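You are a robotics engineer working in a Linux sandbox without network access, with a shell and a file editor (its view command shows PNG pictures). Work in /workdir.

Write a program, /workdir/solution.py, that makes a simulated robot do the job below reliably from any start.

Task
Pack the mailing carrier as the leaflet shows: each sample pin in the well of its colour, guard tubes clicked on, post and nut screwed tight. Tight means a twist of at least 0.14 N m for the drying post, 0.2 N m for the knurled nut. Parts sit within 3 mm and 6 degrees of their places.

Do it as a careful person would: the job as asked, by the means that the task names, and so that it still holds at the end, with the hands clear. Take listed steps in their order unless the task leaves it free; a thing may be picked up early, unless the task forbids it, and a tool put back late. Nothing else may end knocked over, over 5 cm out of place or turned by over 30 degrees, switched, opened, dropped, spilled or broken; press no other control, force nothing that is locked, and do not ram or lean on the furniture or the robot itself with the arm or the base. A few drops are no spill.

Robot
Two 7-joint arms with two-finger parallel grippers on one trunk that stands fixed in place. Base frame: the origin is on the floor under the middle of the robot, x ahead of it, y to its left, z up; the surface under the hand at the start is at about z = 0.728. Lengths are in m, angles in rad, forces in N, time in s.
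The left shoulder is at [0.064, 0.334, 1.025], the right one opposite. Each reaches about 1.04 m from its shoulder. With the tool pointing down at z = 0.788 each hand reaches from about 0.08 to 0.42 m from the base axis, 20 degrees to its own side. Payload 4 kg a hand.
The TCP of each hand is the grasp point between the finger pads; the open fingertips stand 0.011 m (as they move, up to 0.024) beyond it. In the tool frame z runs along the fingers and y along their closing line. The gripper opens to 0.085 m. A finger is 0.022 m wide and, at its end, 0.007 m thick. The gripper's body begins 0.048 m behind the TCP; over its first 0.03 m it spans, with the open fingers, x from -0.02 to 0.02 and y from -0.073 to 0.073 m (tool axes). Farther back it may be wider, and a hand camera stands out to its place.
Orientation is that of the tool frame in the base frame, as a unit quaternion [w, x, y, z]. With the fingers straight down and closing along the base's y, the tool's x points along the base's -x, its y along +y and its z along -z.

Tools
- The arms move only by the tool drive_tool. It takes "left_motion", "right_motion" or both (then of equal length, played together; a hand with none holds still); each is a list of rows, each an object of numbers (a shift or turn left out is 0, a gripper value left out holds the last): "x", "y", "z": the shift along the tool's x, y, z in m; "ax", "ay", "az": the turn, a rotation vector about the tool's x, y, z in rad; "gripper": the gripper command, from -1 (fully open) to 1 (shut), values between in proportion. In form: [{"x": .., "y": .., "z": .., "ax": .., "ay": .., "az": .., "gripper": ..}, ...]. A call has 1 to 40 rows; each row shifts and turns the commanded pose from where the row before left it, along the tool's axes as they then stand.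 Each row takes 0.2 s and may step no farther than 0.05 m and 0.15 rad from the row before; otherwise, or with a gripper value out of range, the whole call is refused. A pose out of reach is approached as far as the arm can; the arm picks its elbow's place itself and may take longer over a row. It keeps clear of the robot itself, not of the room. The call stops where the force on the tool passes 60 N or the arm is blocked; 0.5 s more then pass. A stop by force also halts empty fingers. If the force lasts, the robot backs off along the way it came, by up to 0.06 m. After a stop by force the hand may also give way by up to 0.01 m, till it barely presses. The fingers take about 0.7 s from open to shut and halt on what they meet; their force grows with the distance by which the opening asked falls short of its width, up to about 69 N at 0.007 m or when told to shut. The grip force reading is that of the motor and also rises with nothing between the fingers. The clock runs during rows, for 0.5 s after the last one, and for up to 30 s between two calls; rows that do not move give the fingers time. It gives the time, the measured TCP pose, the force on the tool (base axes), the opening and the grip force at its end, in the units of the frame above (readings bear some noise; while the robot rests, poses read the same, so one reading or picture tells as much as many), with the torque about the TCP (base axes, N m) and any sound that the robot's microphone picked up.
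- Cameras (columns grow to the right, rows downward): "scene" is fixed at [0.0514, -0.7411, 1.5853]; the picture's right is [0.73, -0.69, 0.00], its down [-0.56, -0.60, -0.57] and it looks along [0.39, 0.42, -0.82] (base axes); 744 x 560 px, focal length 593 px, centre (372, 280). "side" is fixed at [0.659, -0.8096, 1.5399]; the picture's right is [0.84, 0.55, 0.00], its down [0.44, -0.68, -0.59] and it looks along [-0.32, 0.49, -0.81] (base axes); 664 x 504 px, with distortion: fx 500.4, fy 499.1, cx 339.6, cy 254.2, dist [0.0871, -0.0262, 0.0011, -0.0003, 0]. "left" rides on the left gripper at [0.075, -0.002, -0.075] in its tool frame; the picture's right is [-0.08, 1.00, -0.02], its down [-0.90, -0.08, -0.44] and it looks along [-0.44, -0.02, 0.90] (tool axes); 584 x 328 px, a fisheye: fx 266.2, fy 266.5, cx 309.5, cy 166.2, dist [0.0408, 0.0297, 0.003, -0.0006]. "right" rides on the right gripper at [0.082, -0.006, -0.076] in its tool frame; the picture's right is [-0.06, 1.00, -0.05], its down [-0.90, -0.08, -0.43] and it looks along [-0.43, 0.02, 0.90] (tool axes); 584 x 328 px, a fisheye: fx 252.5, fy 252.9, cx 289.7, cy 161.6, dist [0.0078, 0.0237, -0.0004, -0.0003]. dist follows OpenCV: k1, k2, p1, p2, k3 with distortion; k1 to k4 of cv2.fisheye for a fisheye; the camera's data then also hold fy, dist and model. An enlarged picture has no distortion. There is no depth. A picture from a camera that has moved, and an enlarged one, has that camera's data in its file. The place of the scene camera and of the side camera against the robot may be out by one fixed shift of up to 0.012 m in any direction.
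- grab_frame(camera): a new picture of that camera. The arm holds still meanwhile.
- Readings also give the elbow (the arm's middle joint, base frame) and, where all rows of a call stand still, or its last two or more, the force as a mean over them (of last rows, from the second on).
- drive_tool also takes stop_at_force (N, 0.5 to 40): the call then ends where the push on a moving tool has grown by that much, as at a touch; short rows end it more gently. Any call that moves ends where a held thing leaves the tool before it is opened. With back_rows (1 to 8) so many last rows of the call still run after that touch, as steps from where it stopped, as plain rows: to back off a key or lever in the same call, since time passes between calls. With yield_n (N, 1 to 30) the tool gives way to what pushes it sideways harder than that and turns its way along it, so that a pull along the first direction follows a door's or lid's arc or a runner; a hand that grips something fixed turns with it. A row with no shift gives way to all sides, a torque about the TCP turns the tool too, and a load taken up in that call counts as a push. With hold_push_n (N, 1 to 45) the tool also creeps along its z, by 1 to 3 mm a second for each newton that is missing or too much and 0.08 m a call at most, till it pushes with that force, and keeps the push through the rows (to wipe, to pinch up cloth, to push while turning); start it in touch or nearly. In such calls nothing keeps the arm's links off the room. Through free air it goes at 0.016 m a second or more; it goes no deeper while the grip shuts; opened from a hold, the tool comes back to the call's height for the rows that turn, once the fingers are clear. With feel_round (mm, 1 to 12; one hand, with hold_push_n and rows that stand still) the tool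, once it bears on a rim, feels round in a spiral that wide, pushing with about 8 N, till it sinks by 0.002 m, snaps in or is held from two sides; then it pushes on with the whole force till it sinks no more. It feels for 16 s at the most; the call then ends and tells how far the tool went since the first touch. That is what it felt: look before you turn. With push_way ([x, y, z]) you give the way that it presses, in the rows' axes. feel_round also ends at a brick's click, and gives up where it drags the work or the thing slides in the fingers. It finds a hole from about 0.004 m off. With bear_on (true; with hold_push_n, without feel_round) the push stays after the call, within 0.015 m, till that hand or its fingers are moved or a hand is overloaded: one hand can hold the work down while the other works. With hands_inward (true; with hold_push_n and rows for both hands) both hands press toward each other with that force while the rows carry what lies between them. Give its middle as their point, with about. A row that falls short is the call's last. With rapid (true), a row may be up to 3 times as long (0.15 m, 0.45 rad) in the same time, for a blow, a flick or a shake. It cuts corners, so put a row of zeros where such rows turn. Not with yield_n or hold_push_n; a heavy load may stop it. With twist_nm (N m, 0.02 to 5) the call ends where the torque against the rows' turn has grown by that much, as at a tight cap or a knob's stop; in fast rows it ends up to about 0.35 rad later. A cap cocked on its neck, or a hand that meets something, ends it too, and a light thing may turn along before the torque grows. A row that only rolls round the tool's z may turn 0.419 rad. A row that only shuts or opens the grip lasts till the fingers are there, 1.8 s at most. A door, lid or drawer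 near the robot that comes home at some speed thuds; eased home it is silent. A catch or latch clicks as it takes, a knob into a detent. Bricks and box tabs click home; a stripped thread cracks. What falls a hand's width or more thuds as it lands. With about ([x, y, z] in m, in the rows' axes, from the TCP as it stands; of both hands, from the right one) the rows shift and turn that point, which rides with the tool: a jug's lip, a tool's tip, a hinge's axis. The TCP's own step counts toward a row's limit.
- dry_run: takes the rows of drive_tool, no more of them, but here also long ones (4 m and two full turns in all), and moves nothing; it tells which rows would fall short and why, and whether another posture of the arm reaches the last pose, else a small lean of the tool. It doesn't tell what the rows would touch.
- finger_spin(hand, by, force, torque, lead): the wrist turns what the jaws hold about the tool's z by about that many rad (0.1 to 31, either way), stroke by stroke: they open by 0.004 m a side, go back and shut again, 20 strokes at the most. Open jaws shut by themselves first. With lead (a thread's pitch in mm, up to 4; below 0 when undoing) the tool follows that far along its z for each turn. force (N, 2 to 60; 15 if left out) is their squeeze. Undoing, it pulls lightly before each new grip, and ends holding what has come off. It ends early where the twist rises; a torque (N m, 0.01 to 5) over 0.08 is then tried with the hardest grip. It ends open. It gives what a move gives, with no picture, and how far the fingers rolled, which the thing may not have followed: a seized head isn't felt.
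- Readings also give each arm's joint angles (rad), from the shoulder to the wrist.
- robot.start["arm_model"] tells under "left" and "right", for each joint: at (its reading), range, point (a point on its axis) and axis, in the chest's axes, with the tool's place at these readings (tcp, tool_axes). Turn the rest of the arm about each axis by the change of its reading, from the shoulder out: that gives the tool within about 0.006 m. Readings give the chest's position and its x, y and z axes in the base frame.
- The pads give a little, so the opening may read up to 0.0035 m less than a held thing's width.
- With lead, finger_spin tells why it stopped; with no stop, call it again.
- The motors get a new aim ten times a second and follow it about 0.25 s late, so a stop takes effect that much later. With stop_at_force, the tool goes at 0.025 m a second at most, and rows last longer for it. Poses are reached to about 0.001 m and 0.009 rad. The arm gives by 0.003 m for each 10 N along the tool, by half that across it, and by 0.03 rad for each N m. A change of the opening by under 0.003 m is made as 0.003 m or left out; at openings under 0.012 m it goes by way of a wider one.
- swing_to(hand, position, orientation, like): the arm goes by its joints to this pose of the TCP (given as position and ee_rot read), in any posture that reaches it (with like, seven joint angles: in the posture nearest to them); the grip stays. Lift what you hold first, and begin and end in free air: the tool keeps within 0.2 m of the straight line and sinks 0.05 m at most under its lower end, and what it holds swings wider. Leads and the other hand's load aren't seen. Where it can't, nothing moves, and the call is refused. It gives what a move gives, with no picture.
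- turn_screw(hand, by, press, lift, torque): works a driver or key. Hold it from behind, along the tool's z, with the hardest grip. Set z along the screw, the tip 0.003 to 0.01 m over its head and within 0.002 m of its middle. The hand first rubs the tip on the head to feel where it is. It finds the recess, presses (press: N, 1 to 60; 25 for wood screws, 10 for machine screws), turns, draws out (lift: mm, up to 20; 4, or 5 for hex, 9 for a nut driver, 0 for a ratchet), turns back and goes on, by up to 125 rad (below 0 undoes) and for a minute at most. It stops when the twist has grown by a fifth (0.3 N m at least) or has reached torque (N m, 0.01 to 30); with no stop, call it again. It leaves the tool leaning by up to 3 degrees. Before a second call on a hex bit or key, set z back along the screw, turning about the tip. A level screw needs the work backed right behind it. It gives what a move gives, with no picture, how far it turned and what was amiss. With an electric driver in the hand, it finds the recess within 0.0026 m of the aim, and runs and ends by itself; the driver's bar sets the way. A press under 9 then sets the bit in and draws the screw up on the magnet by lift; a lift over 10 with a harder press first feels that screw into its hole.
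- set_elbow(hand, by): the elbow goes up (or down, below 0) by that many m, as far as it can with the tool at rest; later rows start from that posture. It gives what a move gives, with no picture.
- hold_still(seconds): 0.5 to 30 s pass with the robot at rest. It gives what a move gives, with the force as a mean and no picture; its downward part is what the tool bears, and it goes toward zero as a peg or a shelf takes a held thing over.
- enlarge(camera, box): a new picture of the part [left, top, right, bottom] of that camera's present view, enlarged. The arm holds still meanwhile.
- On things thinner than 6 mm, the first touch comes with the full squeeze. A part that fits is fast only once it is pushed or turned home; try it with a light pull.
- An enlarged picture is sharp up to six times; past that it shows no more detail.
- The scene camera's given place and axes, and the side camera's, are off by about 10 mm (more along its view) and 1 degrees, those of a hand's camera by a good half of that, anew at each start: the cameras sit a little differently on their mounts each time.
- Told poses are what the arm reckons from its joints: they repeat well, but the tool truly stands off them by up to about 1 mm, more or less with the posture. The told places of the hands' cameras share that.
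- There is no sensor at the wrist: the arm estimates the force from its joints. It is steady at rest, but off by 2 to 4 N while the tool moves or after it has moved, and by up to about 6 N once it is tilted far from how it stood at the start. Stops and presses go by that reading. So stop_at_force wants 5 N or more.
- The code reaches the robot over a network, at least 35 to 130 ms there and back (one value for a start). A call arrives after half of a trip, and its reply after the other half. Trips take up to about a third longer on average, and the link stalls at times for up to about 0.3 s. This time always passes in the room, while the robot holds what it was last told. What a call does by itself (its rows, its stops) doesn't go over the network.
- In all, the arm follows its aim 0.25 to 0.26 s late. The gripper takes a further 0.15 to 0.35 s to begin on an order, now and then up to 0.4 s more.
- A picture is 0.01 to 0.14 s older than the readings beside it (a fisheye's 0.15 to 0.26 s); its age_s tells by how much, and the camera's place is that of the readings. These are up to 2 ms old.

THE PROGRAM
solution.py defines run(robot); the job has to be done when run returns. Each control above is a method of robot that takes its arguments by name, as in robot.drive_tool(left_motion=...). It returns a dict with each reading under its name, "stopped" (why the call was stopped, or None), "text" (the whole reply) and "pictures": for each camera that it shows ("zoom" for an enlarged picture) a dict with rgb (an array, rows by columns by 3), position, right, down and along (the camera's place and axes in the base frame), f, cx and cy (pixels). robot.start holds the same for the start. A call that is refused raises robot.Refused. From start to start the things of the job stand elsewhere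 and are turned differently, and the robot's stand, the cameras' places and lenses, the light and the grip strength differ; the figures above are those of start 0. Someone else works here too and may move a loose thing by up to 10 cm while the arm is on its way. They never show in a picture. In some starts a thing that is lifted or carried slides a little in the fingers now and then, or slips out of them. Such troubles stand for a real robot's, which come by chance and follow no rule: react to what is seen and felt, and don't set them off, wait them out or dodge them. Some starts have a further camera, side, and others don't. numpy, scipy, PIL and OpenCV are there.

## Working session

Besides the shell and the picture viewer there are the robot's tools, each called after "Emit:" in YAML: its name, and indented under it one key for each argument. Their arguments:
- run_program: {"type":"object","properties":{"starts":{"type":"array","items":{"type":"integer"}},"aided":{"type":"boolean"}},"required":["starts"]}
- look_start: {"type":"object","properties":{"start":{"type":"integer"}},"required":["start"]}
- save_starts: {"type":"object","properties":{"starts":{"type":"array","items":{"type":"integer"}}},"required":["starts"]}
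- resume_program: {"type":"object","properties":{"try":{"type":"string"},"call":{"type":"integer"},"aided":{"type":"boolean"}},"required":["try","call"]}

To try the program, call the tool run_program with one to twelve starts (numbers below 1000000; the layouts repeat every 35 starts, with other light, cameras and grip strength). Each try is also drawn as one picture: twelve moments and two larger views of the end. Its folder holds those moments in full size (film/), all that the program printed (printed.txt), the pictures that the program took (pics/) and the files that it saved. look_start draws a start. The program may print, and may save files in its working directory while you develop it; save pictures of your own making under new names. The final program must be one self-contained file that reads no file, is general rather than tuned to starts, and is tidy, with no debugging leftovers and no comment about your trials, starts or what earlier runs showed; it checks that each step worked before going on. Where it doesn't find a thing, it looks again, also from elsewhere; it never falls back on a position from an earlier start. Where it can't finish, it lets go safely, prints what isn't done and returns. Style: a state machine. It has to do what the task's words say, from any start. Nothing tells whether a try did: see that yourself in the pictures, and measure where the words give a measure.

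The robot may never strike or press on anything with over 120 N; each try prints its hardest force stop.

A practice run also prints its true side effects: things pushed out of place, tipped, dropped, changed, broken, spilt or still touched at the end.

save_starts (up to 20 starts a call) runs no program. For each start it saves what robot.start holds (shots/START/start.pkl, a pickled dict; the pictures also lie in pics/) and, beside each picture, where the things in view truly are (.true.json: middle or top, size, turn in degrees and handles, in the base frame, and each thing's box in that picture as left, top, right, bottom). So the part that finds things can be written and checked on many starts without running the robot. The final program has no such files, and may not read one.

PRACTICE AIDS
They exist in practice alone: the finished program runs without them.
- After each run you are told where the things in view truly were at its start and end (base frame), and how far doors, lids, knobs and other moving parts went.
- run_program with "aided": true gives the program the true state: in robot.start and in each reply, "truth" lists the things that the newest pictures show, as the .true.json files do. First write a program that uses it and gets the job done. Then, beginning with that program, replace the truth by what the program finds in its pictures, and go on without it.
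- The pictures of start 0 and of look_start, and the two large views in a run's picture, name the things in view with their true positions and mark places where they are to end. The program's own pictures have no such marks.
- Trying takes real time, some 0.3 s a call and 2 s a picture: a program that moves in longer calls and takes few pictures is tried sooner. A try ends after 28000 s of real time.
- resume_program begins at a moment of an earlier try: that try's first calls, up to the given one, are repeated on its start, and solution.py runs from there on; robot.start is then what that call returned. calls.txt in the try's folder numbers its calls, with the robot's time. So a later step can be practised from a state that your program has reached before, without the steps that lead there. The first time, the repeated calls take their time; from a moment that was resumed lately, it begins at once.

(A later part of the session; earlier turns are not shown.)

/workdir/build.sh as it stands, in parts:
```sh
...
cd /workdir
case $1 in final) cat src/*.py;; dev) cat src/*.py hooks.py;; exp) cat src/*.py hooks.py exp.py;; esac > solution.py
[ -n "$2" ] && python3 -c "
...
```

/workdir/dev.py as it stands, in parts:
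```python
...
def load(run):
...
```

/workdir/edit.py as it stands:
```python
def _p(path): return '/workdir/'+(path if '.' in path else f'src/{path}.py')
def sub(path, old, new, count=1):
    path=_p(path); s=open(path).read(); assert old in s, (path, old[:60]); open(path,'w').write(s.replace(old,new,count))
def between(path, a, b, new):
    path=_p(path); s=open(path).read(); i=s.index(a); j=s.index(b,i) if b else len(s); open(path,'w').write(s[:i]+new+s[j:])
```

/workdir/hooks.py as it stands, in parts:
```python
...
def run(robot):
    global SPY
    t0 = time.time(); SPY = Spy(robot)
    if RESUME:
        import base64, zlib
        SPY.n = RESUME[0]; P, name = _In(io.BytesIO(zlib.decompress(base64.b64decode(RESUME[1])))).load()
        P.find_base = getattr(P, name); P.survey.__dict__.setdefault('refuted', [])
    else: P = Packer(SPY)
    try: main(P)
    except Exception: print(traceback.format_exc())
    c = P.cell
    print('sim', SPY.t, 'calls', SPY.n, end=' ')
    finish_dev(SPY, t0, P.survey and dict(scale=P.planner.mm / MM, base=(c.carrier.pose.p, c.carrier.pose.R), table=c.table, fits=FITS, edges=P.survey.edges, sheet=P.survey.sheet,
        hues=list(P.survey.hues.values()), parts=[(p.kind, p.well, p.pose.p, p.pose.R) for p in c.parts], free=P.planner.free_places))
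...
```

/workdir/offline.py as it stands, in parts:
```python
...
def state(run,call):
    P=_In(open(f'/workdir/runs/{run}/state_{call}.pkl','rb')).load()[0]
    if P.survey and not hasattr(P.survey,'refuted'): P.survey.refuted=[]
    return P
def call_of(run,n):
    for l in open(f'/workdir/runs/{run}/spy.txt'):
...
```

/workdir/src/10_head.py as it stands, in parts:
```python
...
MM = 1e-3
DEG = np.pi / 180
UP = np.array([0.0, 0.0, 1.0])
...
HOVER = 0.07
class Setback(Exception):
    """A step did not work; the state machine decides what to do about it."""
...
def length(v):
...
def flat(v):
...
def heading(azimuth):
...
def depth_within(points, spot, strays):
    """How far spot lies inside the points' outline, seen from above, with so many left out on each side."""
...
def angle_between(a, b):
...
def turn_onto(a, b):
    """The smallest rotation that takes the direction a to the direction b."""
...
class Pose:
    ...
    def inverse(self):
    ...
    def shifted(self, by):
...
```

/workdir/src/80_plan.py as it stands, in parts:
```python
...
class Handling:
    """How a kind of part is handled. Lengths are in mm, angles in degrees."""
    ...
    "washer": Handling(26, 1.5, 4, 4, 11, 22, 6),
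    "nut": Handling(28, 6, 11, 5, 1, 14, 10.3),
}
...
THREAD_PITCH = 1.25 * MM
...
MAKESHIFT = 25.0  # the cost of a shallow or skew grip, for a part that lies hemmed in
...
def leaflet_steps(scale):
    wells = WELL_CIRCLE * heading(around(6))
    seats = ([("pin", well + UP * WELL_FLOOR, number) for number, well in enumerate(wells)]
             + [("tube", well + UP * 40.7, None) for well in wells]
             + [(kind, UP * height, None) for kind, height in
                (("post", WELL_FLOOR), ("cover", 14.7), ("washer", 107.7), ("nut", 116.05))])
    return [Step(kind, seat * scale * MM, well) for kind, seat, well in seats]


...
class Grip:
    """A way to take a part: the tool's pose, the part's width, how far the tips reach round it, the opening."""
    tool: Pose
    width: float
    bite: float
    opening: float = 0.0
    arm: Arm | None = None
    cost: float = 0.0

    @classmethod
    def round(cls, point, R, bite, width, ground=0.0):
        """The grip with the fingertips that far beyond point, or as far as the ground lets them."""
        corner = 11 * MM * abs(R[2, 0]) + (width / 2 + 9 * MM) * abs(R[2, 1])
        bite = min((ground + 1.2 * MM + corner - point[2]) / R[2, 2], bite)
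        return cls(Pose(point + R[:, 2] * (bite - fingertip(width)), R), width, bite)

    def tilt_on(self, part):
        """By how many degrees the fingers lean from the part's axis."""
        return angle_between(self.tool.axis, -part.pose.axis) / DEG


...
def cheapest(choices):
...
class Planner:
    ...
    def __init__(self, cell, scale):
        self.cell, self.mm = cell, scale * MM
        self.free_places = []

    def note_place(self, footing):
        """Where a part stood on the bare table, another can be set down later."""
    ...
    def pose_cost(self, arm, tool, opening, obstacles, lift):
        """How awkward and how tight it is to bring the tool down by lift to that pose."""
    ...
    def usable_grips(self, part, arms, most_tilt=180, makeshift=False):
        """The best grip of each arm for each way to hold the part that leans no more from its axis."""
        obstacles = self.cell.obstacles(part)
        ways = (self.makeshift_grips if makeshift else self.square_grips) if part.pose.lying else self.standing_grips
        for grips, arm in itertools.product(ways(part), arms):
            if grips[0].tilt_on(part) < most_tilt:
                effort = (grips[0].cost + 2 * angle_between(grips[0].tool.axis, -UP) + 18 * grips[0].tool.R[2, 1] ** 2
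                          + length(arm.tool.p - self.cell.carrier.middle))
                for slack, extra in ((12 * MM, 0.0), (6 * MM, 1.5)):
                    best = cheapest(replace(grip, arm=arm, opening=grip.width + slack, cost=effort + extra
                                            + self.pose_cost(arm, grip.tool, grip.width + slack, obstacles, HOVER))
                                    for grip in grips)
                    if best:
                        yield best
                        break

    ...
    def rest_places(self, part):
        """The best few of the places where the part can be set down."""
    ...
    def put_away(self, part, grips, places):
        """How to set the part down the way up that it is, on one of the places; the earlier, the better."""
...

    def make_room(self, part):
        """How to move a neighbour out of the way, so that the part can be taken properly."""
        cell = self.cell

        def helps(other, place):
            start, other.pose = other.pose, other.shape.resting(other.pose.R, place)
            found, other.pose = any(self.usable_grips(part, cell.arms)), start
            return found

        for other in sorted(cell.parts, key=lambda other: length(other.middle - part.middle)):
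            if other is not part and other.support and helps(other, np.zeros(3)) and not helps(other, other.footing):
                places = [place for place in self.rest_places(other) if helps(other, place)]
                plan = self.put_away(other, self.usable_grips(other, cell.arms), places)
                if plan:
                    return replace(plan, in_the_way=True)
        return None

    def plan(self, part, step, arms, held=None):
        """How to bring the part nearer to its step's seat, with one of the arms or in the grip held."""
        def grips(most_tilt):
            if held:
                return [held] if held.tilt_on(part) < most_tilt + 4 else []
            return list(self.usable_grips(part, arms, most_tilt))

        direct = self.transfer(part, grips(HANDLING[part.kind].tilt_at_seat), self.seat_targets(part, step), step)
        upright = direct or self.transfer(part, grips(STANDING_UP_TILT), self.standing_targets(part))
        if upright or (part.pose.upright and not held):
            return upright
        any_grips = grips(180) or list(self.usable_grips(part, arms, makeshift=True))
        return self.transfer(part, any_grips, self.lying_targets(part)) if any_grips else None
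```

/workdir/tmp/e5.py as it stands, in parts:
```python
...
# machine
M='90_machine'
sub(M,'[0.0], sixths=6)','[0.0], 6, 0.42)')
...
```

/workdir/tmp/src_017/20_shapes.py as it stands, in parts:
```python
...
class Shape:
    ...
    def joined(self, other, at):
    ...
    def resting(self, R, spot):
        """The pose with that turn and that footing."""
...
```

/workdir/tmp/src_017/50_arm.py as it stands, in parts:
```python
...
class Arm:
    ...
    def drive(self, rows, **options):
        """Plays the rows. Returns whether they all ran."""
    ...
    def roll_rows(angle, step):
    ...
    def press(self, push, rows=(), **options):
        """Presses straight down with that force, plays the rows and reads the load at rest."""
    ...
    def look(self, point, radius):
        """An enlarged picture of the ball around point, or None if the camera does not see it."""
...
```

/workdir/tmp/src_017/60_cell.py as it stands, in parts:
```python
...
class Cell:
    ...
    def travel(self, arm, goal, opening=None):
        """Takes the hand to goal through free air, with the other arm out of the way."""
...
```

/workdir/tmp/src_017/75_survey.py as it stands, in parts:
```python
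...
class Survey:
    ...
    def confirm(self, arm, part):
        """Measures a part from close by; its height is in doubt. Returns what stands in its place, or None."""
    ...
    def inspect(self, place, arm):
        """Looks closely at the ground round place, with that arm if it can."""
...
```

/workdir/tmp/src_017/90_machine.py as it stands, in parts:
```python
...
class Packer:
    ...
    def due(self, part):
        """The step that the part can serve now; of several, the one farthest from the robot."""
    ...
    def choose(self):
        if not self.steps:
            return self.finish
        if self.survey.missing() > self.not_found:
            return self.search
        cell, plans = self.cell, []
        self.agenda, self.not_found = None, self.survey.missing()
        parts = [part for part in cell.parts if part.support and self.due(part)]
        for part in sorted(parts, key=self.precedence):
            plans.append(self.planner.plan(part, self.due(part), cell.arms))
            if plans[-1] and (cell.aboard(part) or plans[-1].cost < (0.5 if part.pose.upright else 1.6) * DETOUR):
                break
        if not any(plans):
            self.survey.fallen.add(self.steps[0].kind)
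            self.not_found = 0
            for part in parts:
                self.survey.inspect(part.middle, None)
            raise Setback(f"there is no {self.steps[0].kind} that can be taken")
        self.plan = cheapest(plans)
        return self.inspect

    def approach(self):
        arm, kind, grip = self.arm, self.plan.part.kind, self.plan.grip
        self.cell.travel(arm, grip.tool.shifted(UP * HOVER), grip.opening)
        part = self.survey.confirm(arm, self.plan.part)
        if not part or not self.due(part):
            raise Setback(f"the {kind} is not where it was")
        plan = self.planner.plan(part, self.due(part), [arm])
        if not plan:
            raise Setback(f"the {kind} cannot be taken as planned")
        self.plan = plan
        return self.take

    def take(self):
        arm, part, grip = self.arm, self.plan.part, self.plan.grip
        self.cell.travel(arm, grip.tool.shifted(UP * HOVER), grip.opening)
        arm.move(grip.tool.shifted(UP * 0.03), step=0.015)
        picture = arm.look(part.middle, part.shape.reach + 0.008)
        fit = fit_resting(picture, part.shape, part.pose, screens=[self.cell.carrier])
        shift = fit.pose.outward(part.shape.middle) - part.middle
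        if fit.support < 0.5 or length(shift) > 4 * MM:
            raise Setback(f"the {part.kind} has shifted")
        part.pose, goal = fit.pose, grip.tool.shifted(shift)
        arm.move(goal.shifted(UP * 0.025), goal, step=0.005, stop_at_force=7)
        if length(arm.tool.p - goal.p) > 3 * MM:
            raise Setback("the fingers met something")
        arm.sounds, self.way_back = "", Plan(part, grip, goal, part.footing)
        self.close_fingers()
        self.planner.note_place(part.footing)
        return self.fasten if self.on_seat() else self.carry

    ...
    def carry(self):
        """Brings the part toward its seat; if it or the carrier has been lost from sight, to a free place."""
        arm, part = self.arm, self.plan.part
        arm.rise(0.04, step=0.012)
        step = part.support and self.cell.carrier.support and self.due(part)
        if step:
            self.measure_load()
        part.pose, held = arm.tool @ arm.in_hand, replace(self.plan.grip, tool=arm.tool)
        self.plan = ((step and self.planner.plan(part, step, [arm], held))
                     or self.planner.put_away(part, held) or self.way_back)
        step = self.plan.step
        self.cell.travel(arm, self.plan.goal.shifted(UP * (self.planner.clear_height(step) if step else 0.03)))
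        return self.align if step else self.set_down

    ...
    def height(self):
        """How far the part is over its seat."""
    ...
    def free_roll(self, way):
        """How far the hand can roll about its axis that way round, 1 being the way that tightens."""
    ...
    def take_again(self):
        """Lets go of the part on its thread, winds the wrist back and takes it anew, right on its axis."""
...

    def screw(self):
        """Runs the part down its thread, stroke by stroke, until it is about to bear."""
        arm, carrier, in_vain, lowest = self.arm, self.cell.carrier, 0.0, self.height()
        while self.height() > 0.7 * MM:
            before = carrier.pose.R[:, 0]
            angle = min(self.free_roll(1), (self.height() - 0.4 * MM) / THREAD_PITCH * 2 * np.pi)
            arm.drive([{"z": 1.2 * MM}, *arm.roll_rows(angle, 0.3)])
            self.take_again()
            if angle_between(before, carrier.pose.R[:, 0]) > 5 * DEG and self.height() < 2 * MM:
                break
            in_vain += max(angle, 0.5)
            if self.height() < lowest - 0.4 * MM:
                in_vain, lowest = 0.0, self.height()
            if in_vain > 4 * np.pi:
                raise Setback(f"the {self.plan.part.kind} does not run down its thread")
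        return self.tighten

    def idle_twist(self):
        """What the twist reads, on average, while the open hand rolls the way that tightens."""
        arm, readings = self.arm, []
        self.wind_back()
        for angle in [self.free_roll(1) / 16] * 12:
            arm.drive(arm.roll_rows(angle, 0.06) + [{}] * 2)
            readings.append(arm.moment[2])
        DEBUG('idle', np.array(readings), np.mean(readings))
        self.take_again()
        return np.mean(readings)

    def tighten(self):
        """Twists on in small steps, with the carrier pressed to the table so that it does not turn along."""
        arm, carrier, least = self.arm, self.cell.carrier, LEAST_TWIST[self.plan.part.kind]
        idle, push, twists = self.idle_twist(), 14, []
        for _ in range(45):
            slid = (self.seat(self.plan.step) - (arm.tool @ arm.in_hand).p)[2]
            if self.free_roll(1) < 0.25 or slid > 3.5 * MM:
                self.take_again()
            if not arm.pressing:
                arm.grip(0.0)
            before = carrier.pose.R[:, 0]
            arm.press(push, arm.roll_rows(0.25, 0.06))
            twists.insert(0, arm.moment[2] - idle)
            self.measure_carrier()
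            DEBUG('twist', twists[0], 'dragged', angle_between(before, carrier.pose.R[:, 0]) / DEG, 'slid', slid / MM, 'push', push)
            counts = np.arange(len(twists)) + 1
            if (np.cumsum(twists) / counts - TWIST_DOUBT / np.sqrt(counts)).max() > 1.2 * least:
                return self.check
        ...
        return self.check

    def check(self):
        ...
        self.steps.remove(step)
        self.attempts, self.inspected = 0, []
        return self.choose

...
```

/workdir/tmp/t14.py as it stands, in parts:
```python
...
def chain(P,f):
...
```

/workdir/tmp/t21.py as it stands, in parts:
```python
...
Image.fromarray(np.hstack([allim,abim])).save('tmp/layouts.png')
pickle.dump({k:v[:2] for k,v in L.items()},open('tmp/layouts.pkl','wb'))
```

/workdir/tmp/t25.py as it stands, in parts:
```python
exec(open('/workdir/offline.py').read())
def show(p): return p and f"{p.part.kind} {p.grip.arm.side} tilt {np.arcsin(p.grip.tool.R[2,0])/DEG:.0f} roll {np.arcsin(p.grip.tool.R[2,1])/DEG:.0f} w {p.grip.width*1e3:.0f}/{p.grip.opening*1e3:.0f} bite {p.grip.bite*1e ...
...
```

View /workdir/tmp/maps.png

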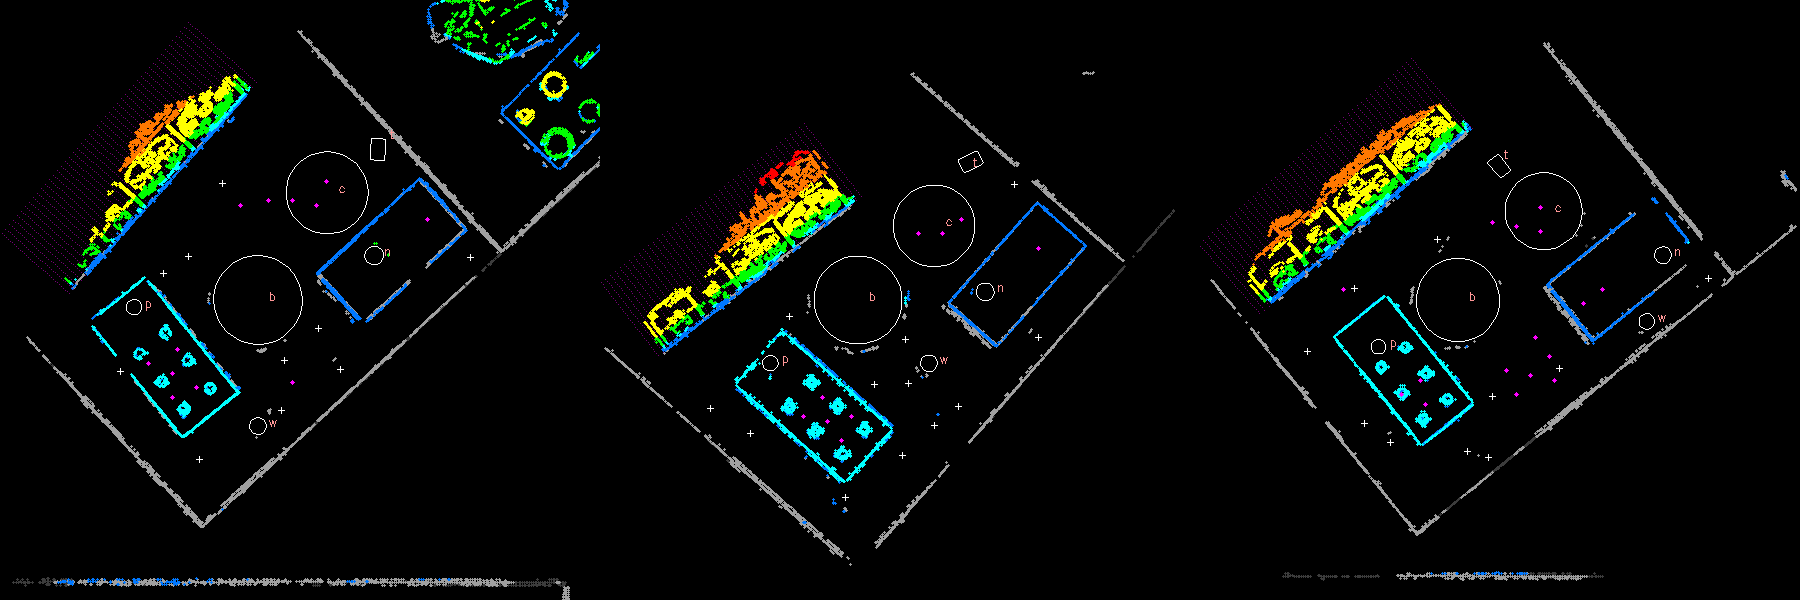

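```bash
cd /workdir && python - <<'E'
from edit import *
between('80_plan','    def make_room(self, part):','    def plan(self, part, step','''    def make_room(self, part):
        """How to move a neighbour out of the way, if the part cannot be taken properly because of it."""
        cell = self.cell

        def effort(other, place):
            start, other.pose = other.pose, other.shape.resting(other.pose.R, place)
            grip, other.pose = cheapest(self.usable_grips(part, cell.arms)), start
            return grip.cost if grip else np.inf

        for other in sorted(cell.parts, key=lambda other: length(other.middle - part.middle))[1:4]:
            least = effort(other, np.zeros(3))
            if other.support and least < effort(other, other.footing) == np.inf:
                places = [place for place in self.rest_places(other) if effort(other, place) < least + 2]
                plan = self.put_away(other, self.usable_grips(other, cell.arms), places)
                if plan:
                    return plan
        return None

''')
sub('80_plan','''    cost: float = 0.0
    in_the_way: bool = False
''','''    cost: float = 0.0
''')
sub('80_plan','''        self.free_places = []
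''','''        self.free_places, self.tried = [], []
''')
sub('80_plan','''                    best = cheapest(replace(grip, arm=arm, opening=grip.width + slack, cost=effort + extra
                                            + self.pose_cost(arm, grip.tool, grip.width + slack, obstacles, HOVER))
''','''                    best = cheapest(replace(grip, arm=arm, opening=grip.width + slack, cost=effort + extra
                                            + 4 * sum(map(grip.resembles, self.tried))
                                            + self.pose_cost(arm, grip.tool, grip.width + slack, obstacles, HOVER))
''')
sub('80_plan','''    def tilt_on(self, part):''','''    def resembles(self, other):
        return length(self.tool.p - other.tool.p) < 0.012 and abs(self.tool.R[:, 1] @ other.tool.R[:, 1]) > 0.9

    def tilt_on(self, part):''')
between('90_machine','        if not any(plans):','    def take(self):','''        plan = cheapest(plans)
        if not plan or plan.grip.cost > MAKESHIFT:
            plan = next(filter(None, map(self.planner.make_room, parts)), plan)
        if not plan:
            self.survey.fallen.add(self.steps[0].kind)
            self.not_found = 0
            for part in parts:
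                self.survey.inspect(part.middle, None)
            raise Setback(f"there is no {self.steps[0].kind} that can be taken")
        self.plan = plan
        return self.inspect

    def approach(self):
        """Hovers over the part and plans anew from a close look. A part that is not due is merely in the way."""
        arm, kind, grip, was_due = self.arm, self.plan.part.kind, self.plan.grip, self.due(self.plan.part)
        self.cell.travel(arm, grip.tool.shifted(UP * HOVER), grip.opening)
        part = self.survey.confirm(arm, self.plan.part)
        if not part or (was_due and not self.due(part)):
            raise Setback(f"the {kind} is not where it was")
        plan = (self.planner.plan(part, self.due(part), [arm]) if was_due else
                self.planner.put_away(part, self.planner.usable_grips(part, [arm]), [self.plan.footing]))
        if not plan:
            raise Setback(f"the {kind} cannot be taken as planned")
        self.plan = plan
        return self.take

''')
sub('90_machine','''        part.pose, goal = fit.pose, grip.tool.shifted(shift)
''','''        part.pose, goal = fit.pose, grip.tool.shifted(shift)
        self.planner.tried.append(grip)
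''')
sub('90_machine','''        self.plan = ((step and self.planner.plan(part, step, [arm], held))
                     or self.planner.put_away(part, held) or self.way_back)
''','''        planned = [] if self.plan.step else [self.plan.footing]
        self.plan = ((step and self.planner.plan(part, step, [arm], held))
                     or self.planner.put_away(part, [held], planned + self.planner.rest_places(part)) or self.way_back)
''')
sub('90_machine','''        self.attempts, self.inspected = 0, []
''','''        self.attempts, self.inspected, self.planner.tried = 0, [], []
''')
sub('hooks.py',"P.survey.__dict__.setdefault('refuted', [])","P.survey.__dict__.setdefault('refuted', []); P.planner.__dict__.setdefault('tried', []); P.plan.grip.__dict__.setdefault('bite', 0.004)")
sub('offline.py',"    return P\n","    if P.planner: P.planner.__dict__.setdefault('tried',[])\n    return P\n")
E
for s in 12 14 15 16 17 18 19 21 22; do echo == $s; grep -E "# (twist|idle|fitted (post|nut))" runs/017_start$s/spy.txt | sed -E 's/.*idle.*\] /IDLE /; s/.*fitted (post|nut) \[ *\S+ +\S+ +(\S+) *\].*\] (\S+) .*/\1:\2@\3/; s/.*twist (\S+) dragged (\S+) slid (\S+) push (\S+)/T\1(d\2,p\4)/' | tr '\n' ' ' | sed 's/post://g;s/nut:/n/g'; echo; done
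```

```text
== 12
5.27@-4.17 4.68@-4.15 4.21@-4.18 3.71@-4.18 3.09@-4.19 2.52@-4.24 2.1@-4.07 1.62@-4.07 1.@-4.18 0.51@-4.2 IDLE 0.01 0.19@-4.12 T-0.0(d0.08,p14) T0.15(d0.05,p14) T0.02(d0.04,p14) T-0.0(d0.02,p14) T0.07(d0.15,p14) T0.24(d0.07,p14) T0.54(d2.56,p14) -0.34@-6.74 n7.72@-6.82 n7.13@-6.81 n6.39@-6.86 n6.19@-6.88 n5.49@-6.85 n4.8@-6.89 n4.67@-6.86 n3.79@-6.9 n3.37@-6.84 n2.83@-6.92 n2.28@-6.91 n1.54@-6.88 n0.9@-6.9 n0.56@-6.9 IDLE -0.02 n0.53@-6.91 T0.06(d0.05,p14) T-0.11(d0.02,p14) T0.03(d0.02,p14) T0.03(d0.03,p14) T0.03(d0.09,p14) T-0.06(d0.04,p14) T0.2(d0.01,p14) T0.08(d0.01,p14) T0.02(d0.05,p14) T0.16(d0.01,p14) T0.14(d0.01,p14) T0.18(d0.01,p14) T0.1(d0.02,p14) T0.14(d0.04,p14) n0.31@-6.99 T0.37(d0.07,p14) T0.1(d0.02,p14) T0.49(d0.04,p14) n0.39@-7.02 
== 14
4.23@16.05 3.76@16.05 3.16@16.05 2.56@16.06 1.97@16.05 1.4@16.06 0.84@16.04 0.34@16.05 IDLE 0.07 0.05@16.1 T0.01(d0.06,p14) T-0.03(d0.01,p14) T0.04(d0.05,p14) T0.07(d0.04,p14) T0.04(d0.03,p14) T0.28(d0.04,p14) T0.61(d0.09,p14) 0.32@15.93 n6.75@15.99 n6.31@16.02 n5.9@16.05 n5.21@16.01 n4.73@16.01 n4.29@16.02 n3.8@16.03 n3.31@16.04 n2.87@16.0 n2.33@16.01 n1.76@15.98 n1.25@16.01 n0.81@16.0 n0.08@15.96 IDLE -0.0 n0.53@16.08 T-0.07(d0.08,p14) T-0.03(d0.05,p14) T0.42(d0.09,p14) T0.1(d0.05,p14) T0.0(d0.02,p14) T0.38(d0.07,p14) T0.4(d0.13,p14) T0.26(d0.05,p14) T0.36(d0.03,p14) n1.14@15.79 
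== 15
4.4@1.42 3.96@1.44 3.39@1.49 2.89@1.44 2.4@1.39 1.71@1.51 1.15@1.56 0.56@1.54 IDLE 0.02 0.24@1.55 T0.07(d0.02,p14) T0.13(d0.04,p14) T-0.01(d0.05,p14) T0.11(d0.02,p14) T0.11(d0.08,p14) T0.09(d0.03,p14) T0.05(d0.02,p14) T-0.0(d0.0,p14) T0.04(d0.04,p14) T-0.01(d0.04,p14) T0.33(d0.07,p14) T0.7(d4.12,p14) 0.25@-2.81 n6.58@-3.02 n5.79@-3.02 n5.32@-3.03 n4.71@-3.07 n4.24@-3.09 n3.73@-3.07 n3.01@-3.1 n2.64@-3.08 n2.29@-3.07 n1.55@-3.1 n1.09@-3.1 n0.66@-3.15 IDLE 0.12 n0.46@-3.17 T0.05(d0.01,p14) T0.11(d0.03,p14) T0.09(d0.09,p14) T-0.17(d0.01,p14) T0.09(d0.06,p14) T-0.09(d0.08,p14) T0.38(d0.07,p14) T0.31(d0.1,p14) T0.3(d0.07,p14) T0.41(d0.1,p14) n0.88@-3.7 
== 16
3.68@13.42 3.27@13.4 2.87@13.47 2.28@13.44 1.76@13.45 1.2@13.18 0.78@13.13 0.49@13.12 IDLE 0.03 0.52@13.21 T-0.02(d0.02,p14) T0.03(d0.09,p14) T-0.0(d0.04,p14) T0.04(d0.01,p14) T0.24(d0.04,p14) T0.07(d0.02,p14) T0.06(d0.05,p14) T0.61(d6.41,p14) 0.31@6.23 n8.57@6.11 n8.05@6.11 n7.64@6.1 n7.27@6.14 n6.59@6.09 n5.95@6.12 n5.78@6.13 n5.16@6.1 n4.38@6.1 n4.03@6.12 n3.65@6.13 n3.15@6.12 n2.56@6.1 n2.61@6.12 n1.62@6.1 n1.05@6.12 n0.67@6.05 IDLE 0.06 n0.61@6.14 T0.08(d0.06,p14) T0.04(d0.03,p14) T0.15(d0.01,p14) T-0.01(d0.06,p14) T0.27(d0.02,p14) T0.1(d0.05,p14) T0.35(d0.06,p14) T0.24(d0.01,p14) T0.47(d0.02,p14) n1.23@6.02 
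== 17
4.02@27.24 3.42@27.27 2.9@27.26 2.3@27.25 1.79@27.2 1.21@27.16 0.82@27.19 0.5@27.17 IDLE -0.01 0.25@27.12 T-0.02(d0.0,p14) T-0.01(d0.07,p14) T0.05(d0.07,p14) T0.05(d0.02,p14) T-0.02(d0.03,p14) T0.1(d0.11,p14) T0.4(d0.16,p14) -0.16@27.13 n6.16@27.08 n5.57@27.12 n5.01@27.1 n4.47@27.11 n4.08@27.07 n3.56@27.1 n3.06@27.1 n2.5@27.09 n1.97@27.12 n1.48@27.07 n0.82@27.09 n0.39@27.06 IDLE 0.12 n0.36@27.19 T0.18(d0.05,p14) T0.1(d0.09,p14) T0.17(d0.07,p14) T0.24(d0.05,p14) T0.4(d0.01,p14) T0.29(d0.02,p14) T0.44(d0.02,p14) n0.91@26.99 
== 18
3.52@47.72 3.14@47.7 2.62@47.73 1.99@47.71 1.34@47.72 0.94@47.72 0.24@47.73 IDLE -0.06 0.37@47.71 T0.03(d0.03,p14) T0.07(d0.01,p14) T-0.08(d0.03,p14) T-0.02(d0.03,p14) T-0.05(d0.08,p14) T-0.02(d0.06,p14) T-0.03(d0.03,p14) T0.06(d0.05,p14) T0.02(d0.1,p14) T1.21(d0.71,p14) -0.04@46.34 n6.83@46.43 n6.1@46.46 n5.48@46.51 n5.06@46.49 n4.54@46.46 n3.86@46.48 n3.43@46.46 n2.73@46.47 n2.17@46.47 n1.72@46.46 n1.19@46.47 n0.74@46.45 n0.36@46.2 IDLE -0.02 n0.27@46.25 T-0.06(d0.07,p14) T-0.08(d0.16,p14) T0.28(d0.06,p14) T-0.08(d0.2,p14) T0.23(d1.71,p14) T0.19(d0.79,p14) T0.75(d1.72,p14) n0.75@42.02 
== 19
4.07@34.53 3.59@34.54 2.92@34.51 2.39@34.59 1.73@34.58 1.21@34.6 0.59@34.61 IDLE -0.1 0.4@34.55 T0.03(d0.01,p14) T0.11(d0.0,p14) T0.06(d0.02,p14) T0.09(d0.04,p14) T-0.06(d0.08,p14) T-0.06(d0.0,p14) T-0.06(d0.06,p14) T-0.07(d0.06,p14) T0.11(d0.01,p14) T0.19(d0.57,p14) T0.34(d9.08,p14) T0.47(d3.19,p23) 0.11@21.08 n6.52@21.01 n5.97@20.89 n5.3@20.84 n4.8@19.35 n4.15@19.09 n3.55@18.74 n3.19@18.75 n2.@12.41 n1.7@10.41 n1.21@9.99 n0.99@9.72 n0.63@27.88 IDLE -0.12 n0.39@27.9 T0.17(d0.11,p14) T0.2(d2.78,p14) T0.14(d0.04,p14) T0.12(d0.02,p14) T0.35(d1.71,p14) T0.41(d6.3,p14) T0.55(d0.06,p23) n0.62@16.85 
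== 21
4.3@19.37 3.9@19.4 3.39@19.36 3.09@19.36 2.3@19.35 1.93@19.34 1.41@19.35 0.88@19.32 0.68@19.32 IDLE -0.06 0.03@19.27 T0.04(d0.02,p14) T0.03(d0.04,p14) T0.01(d0.05,p14) T-0.05(d0.02,p14) T-0.15(d0.08,p14) T0.01(d0.01,p14) T-0.05(d0.03,p14) T0.02(d0.11,p14) T0.24(d0.41,p14) T0.36(d13.2,p14) T0.64(d12.92,p23) 0.21@-7.98 n6.2@-8.01 n5.66@-7.99 n5.3@-7.99 n4.46@-7.98 n3.82@-7.97 n3.58@-8.01 n3.01@-7.93 n2.45@-7.91 n1.81@-7.9 n1.62@-7.91 n1.17@-7.87 n0.81@-7.9 n0.8@19.88 IDLE -0.05 n0.72@19.91 T0.41(d3.61,p14) T0.42(d0.4,p23) n0.91@15.88 
== 22
5.02@41.45 4.48@41.47 4.12@41.47 3.46@41.49 3.04@41.56 2.6@41.58 2.04@41.55 1.58@41.56 1.16@41.55 0.54@41.41 IDLE 0.03 0.25@41.49 T-0.25(d0.04,p14) T-0.17(d0.05,p14) T-0.07(d0.0,p14) T0.22(d0.03,p14) T-0.05(d0.12,p14) T-0.04(d0.03,p14) T0.03(d0.09,p14) T0.09(d0.05,p14) T-0.03(d0.02,p14) T-0.02(d0.07,p14) T0.06(d0.06,p14) T0.02(d0.03,p14) T0.15(d0.0,p14) T0.06(d0.03,p14) T0.34(d0.01,p14) -0.66@41.44 T1.58(d5.1,p14) -0.49@35.43 n7.01@35.43 n6.2@35.42 n6.09@35.4 n5.76@35.39 n5.52@35.41 n4.51@35.42 n4.23@35.42 n3.59@35.4 n2.95@35.4 n2.19@35.46 n2.24@35.44 n1.79@35.48 n0.89@35.45 n0.8@35.46 n0.16@34.58 IDLE 0.09 n0.76@34.54 T0.38(d0.03,p14) T0.41(d0.2,p14) n0.58@34.01 
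```

```bash
cd /workdir && grep -ho "heard: [^']*" runs/01[4-7]_*/spy.txt | sort | uniq -c; grep -l twist_nm runs/*/spy.txt | head; grep -h twist_nm runs/*/spy.txt | head -8 | cut -c1-330; python - <<'E'
from edit import *
between('90_machine','    def screw(self):','    def idle_twist','''    def screw(self):
        """Runs the part down its thread, stroke by stroke, until it is about to bear."""
        arm, carrier, in_vain, lowest = self.arm, self.cell.carrier, 0.0, self.height()
        start, slippery = carrier.pose.R[:, 0], False
        while self.height() > (2 if slippery else 1) * MM:
            angle = min(self.free_roll(1), (self.height() - 0.7 * MM) / THREAD_PITCH * 2 * np.pi)
            if slippery:
                arm.press(12, arm.roll_rows(angle, 0.2))
            else:
                arm.drive([{"z": 1.2 * MM}, *arm.roll_rows(angle, 0.3)])
            self.take_again()
            slippery |= angle_between(start, carrier.pose.R[:, 0]) > 1.5 * DEG
            in_vain += max(angle, 0.5)
            if self.height() < lowest - 0.4 * MM:
                in_vain, lowest = 0.0, self.height()
            if in_vain > 4 * np.pi:
                raise Setback(f"the {self.plan.part.kind} does not run down its thread")
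        return self.tighten

''')
sub('90_machine',"for _ in range(45):","for _ in range(60):")
sub('90_machine',"arm.press(push, arm.roll_rows(0.25, 0.06))","arm.press(push, arm.roll_rows(0.12 if twists and twists[0] > 1.5 * least else 0.25, 0.035), twist_nm=0.6)")
sub('80_plan','("nut", 116.05)','("nut", 116.35)')
sub('80_plan','Handling(28, 6, 11, 5, 1, 14, 10.3)','Handling(28, 6, 11, 5, 1, 13.7, 10)')
E
cat > tmp/randplan.py <<'E'
exec(open('/workdir/offline.py').read())
L=pickle.load(open('tmp/layouts.pkl','rb')); N=int(sys.argv[1])
def tag(p): return f"{p.part.kind[0]}{p.grip.arm.side[0].upper()}{np.arcsin(p.grip.tool.R[2,0])/DEG:.0f}"+('M' if p.grip.cost>MAKESHIFT else '')
for k in map(int,sys.argv[2:]):
    rng=np.random.default_rng(k); res={}
    for it in range(N):
        P=state(*L[k]); cell=P.cell; P.survey.inspect=lambda *a:None; P.survey.missing=lambda:0
        kind=['tube','tube','pin','nut','washer'][it%5]; B=cell.carrier.pose.p; al=P.survey.along*np.sign(P.survey.along[1]); ah=np.cross(al,UP)
        work=np.array([p.middle for p in cell.parts]); cand=[p for p in cell.parts if p.kind==kind]
        if not cand: continue
        part=cand[0]; mine=next(s for s in P.steps if s.sort==part.sort)
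        obs=cKDTree(flat(np.vstack([cell.clutter,cell.carrier.skin]+[p.skin for p in cell.parts if p.kind in('cover','post','nut','washer') and p is not part])))
        for _ in range(999):
            u=rng.uniform(((work-B)@al).min()-.02,((work-B)@al).max()); v=rng.uniform(-.1,.18); spot=B+u*al+v*ah
            R=turn_onto(UP,heading(rng.uniform(0,6.28))) if kind=='tube' else np.eye(3); part.pose=part.shape.resting(R,spot)
            g=obs.query(flat(part.skin))[0].min(); sheet=((P.survey.sheet-B)@ah).min()
            d=min(length(flat(spot-a.chain.shoulder)) for a in cell.arms)
            onplate=depth_within(cell.clutter[length(flat(cell.clutter-spot))<.09],spot,3)>0.02
            if g>0.015 and v<sheet-.035 and d<0.9 and not onplate and (d>0.7 or g<0.04) and length(spot-B)>0.09: break
        for st in list(P.steps):
            if st is mine or (st.kind!=kind and [s.kind for s in P.steps].index(st.kind)>P.steps.index(mine)): continue
            o=next((p for p in cell.parts if p.sort==st.sort and p is not part),None)
            if o: P.planner.note_place(o.footing); cell.parts.remove(o)
            cell.carrier.shape=cell.carrier.shape.joined(P.survey.shapes[st.kind],st.seat); P.steps.remove(st)
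        out=[]; t0=time.time()
        while len(out)<6:
            try: P.choose()
            except Setback as e: out.append('FAIL'); break
            pl=P.plan; out.append(tag(pl)); P.planner.note_place(pl.part.footing)
            if pl.step: break
            pl.part.pose=pl.goal@pl.grip.tool.inverse()@pl.part.pose
        s=' '.join(out); key='FAIL' if 'FAIL' in s or len(out)==6 else 'room' if any(o[0]!=kind[0] for o in out) else 'M' if 'M' in s else 'ok'
        res[key]=res.get(key,0)+1
        if key=='FAIL' or time.time()-t0>25: print('  ',k,it,kind,'uv',round(u,3),round(v,3),'sheet',round(sheet,3),'gap',round(g,3),'d',round(d,2),s,round(time.time()-t0),'s',flush=True)
    print(k,res,flush=True)
E
(python tmp/randplan.py 15 1 2 3 4 5 6 7 8 > tmp/ra.txt 2>&1 &) ; python tmp/randplan.py 15 9 11 13 16 18 20 21 22 > tmp/rb.txt 2>&1; sleep 20; cat tmp/ra.txt tmp/rb.txt
```

```text
    117 heard: snap
      5 heard: thud
      1 heard: thud, thud
runs/010_start10/spy.txt
runs/012_start5/spy.txt
220 309.2 screw drive_tool l {'left_motion': 9, 'hold_push_n': 10, 'twist_nm': 0.3} p [0.4911, -0.0279, 0.8312] F [-1.2, 2.1, 9.7] M [0.04, 0.26, 0.0] w 0.0239 17.4 q [0.5, 0.8, -0.4, 1.4, 0.3, 1.0, 2.2] 
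226 325.4 screw drive_tool l {'left_motion': 15, 'hold_push_n': 10, 'twist_nm': 0.3} p [0.4909, -0.0278, 0.8259] F [-1.5, 3.5, 8.4] M [-0.04, 0.3, 0.1] w 0.0239 17.3 q [0.8, 0.8, 0.1, 1.4, -0.1, 0.9, 2.1] 
232 341.2 screw drive_tool l {'left_motion': 16, 'hold_push_n': 10, 'twist_nm': 0.3} p [0.4911, -0.028, 0.8197] F [-1.6, 3.5, 10.4] M [-0.14, 0.31, 0.04] w 0.0239 18.0 q [0.7, 0.8, 0.1, 1.4, -0.1, 0.9, 2.0] 
238 353.6 screw drive_tool l {'left_motion': 7, 'hold_push_n': 10, 'twist_nm': 0.3} p [0.4904, -0.0281, 0.8137] F [-3.3, 2.8, 10.5] M [0.05, 0.23, 0.08] w 0.0239 17.6 q [1.1, 0.9, 0.8, 1.4, -0.7, 1.1, -0.3] 
442 622.6 screw drive_tool l {'left_motion': 9, 'hold_push_n': 10, 'twist_nm': 0.3} p [0.4924, -0.0294, 0.8828] F [0.0, 3.9, 10.5] M [-0.34, 0.13, 0.18] w 0.0281 17.7 q [0.4, 0.8, -0.6, 1.3, 0.5, 1.1, 2.3] 
448 638.8 screw drive_tool l {'left_motion': 15, 'hold_push_n': 10, 'twist_nm': 0.3} p [0.4922, -0.0289, 0.8754] F [-0.3, 1.6, 10.3] M [0.17, 0.3, 0.17] w 0.0281 17.5 q [0.7, 0.7, 0.0, 1.3, -0.0, 1.1, 2.1] 
454 655.0 screw drive_tool l {'left_motion': 16, 'hold_push_n': 10, 'twist_nm': 0.3} p [0.4916, -0.0293, 0.8685] F [0.0, 1.8, 9.4] M [0.18, 0.36, -0.03] w 0.0275 17.3 q [0.9, 0.8, 0.3, 1.4, -0.2, 1.1, 2.1] 
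460 671.3 screw drive_tool l {'left_motion': 17, 'hold_push_n': 10, 'twist_nm': 0.3} p [0.4919, -0.029, 0.8623] F [-1.7, 4.8, 9.3] M [-0.35, 0.23, 0.05] w 0.0272 17.3 q [0.8, 0.8, 0.1, 1.4, -0.1, 1.0, 2.1] 
1 {'ok': 15}
   2 14 washer uv -0.069 0.084 sheet 0.16 gap 0.027 d 0.77 FAIL 4 s
2 {'ok': 10, 'room': 4, 'FAIL': 1}
3 {'ok': 13, 'room': 2}
4 {'ok': 15}
5 {'ok': 15}
6 {'ok': 15}
7 {'room': 4, 'ok': 11}
9 {'ok': 13, 'room': 2}
11 {'ok': 15}
   13 2 pin uv -0.34 0.017 sheet 0.243 gap 0.051 d 0.86 FAIL 1 s
13 {'ok': 13, 'FAIL': 1, 'room': 1}
16 {'ok': 13, 'room': 2}
18 {'ok': 14, 'room': 1}
   20 3 nut uv 0.301 0.005 sheet 0.133 gap 0.037 d 0.46 nL0 nL0 nL0 nL0 nL0 nL0 8 s
   20 8 nut uv -0.339 -0.016 sheet 0.133 gap 0.024 d 0.84 nR30 nL0 nL0 nL0 nL0 nL0 8 s
   20 13 nut uv -0.071 -0.088 sheet 0.133 gap 0.023 d 0.67 nR20 nL0 nL0 nL0 nL0 nL0 10 s
20 {'ok': 10, 'FAIL': 3, 'M': 1, 'room': 1}
21 {'ok': 15}
22 {'ok': 15}
```

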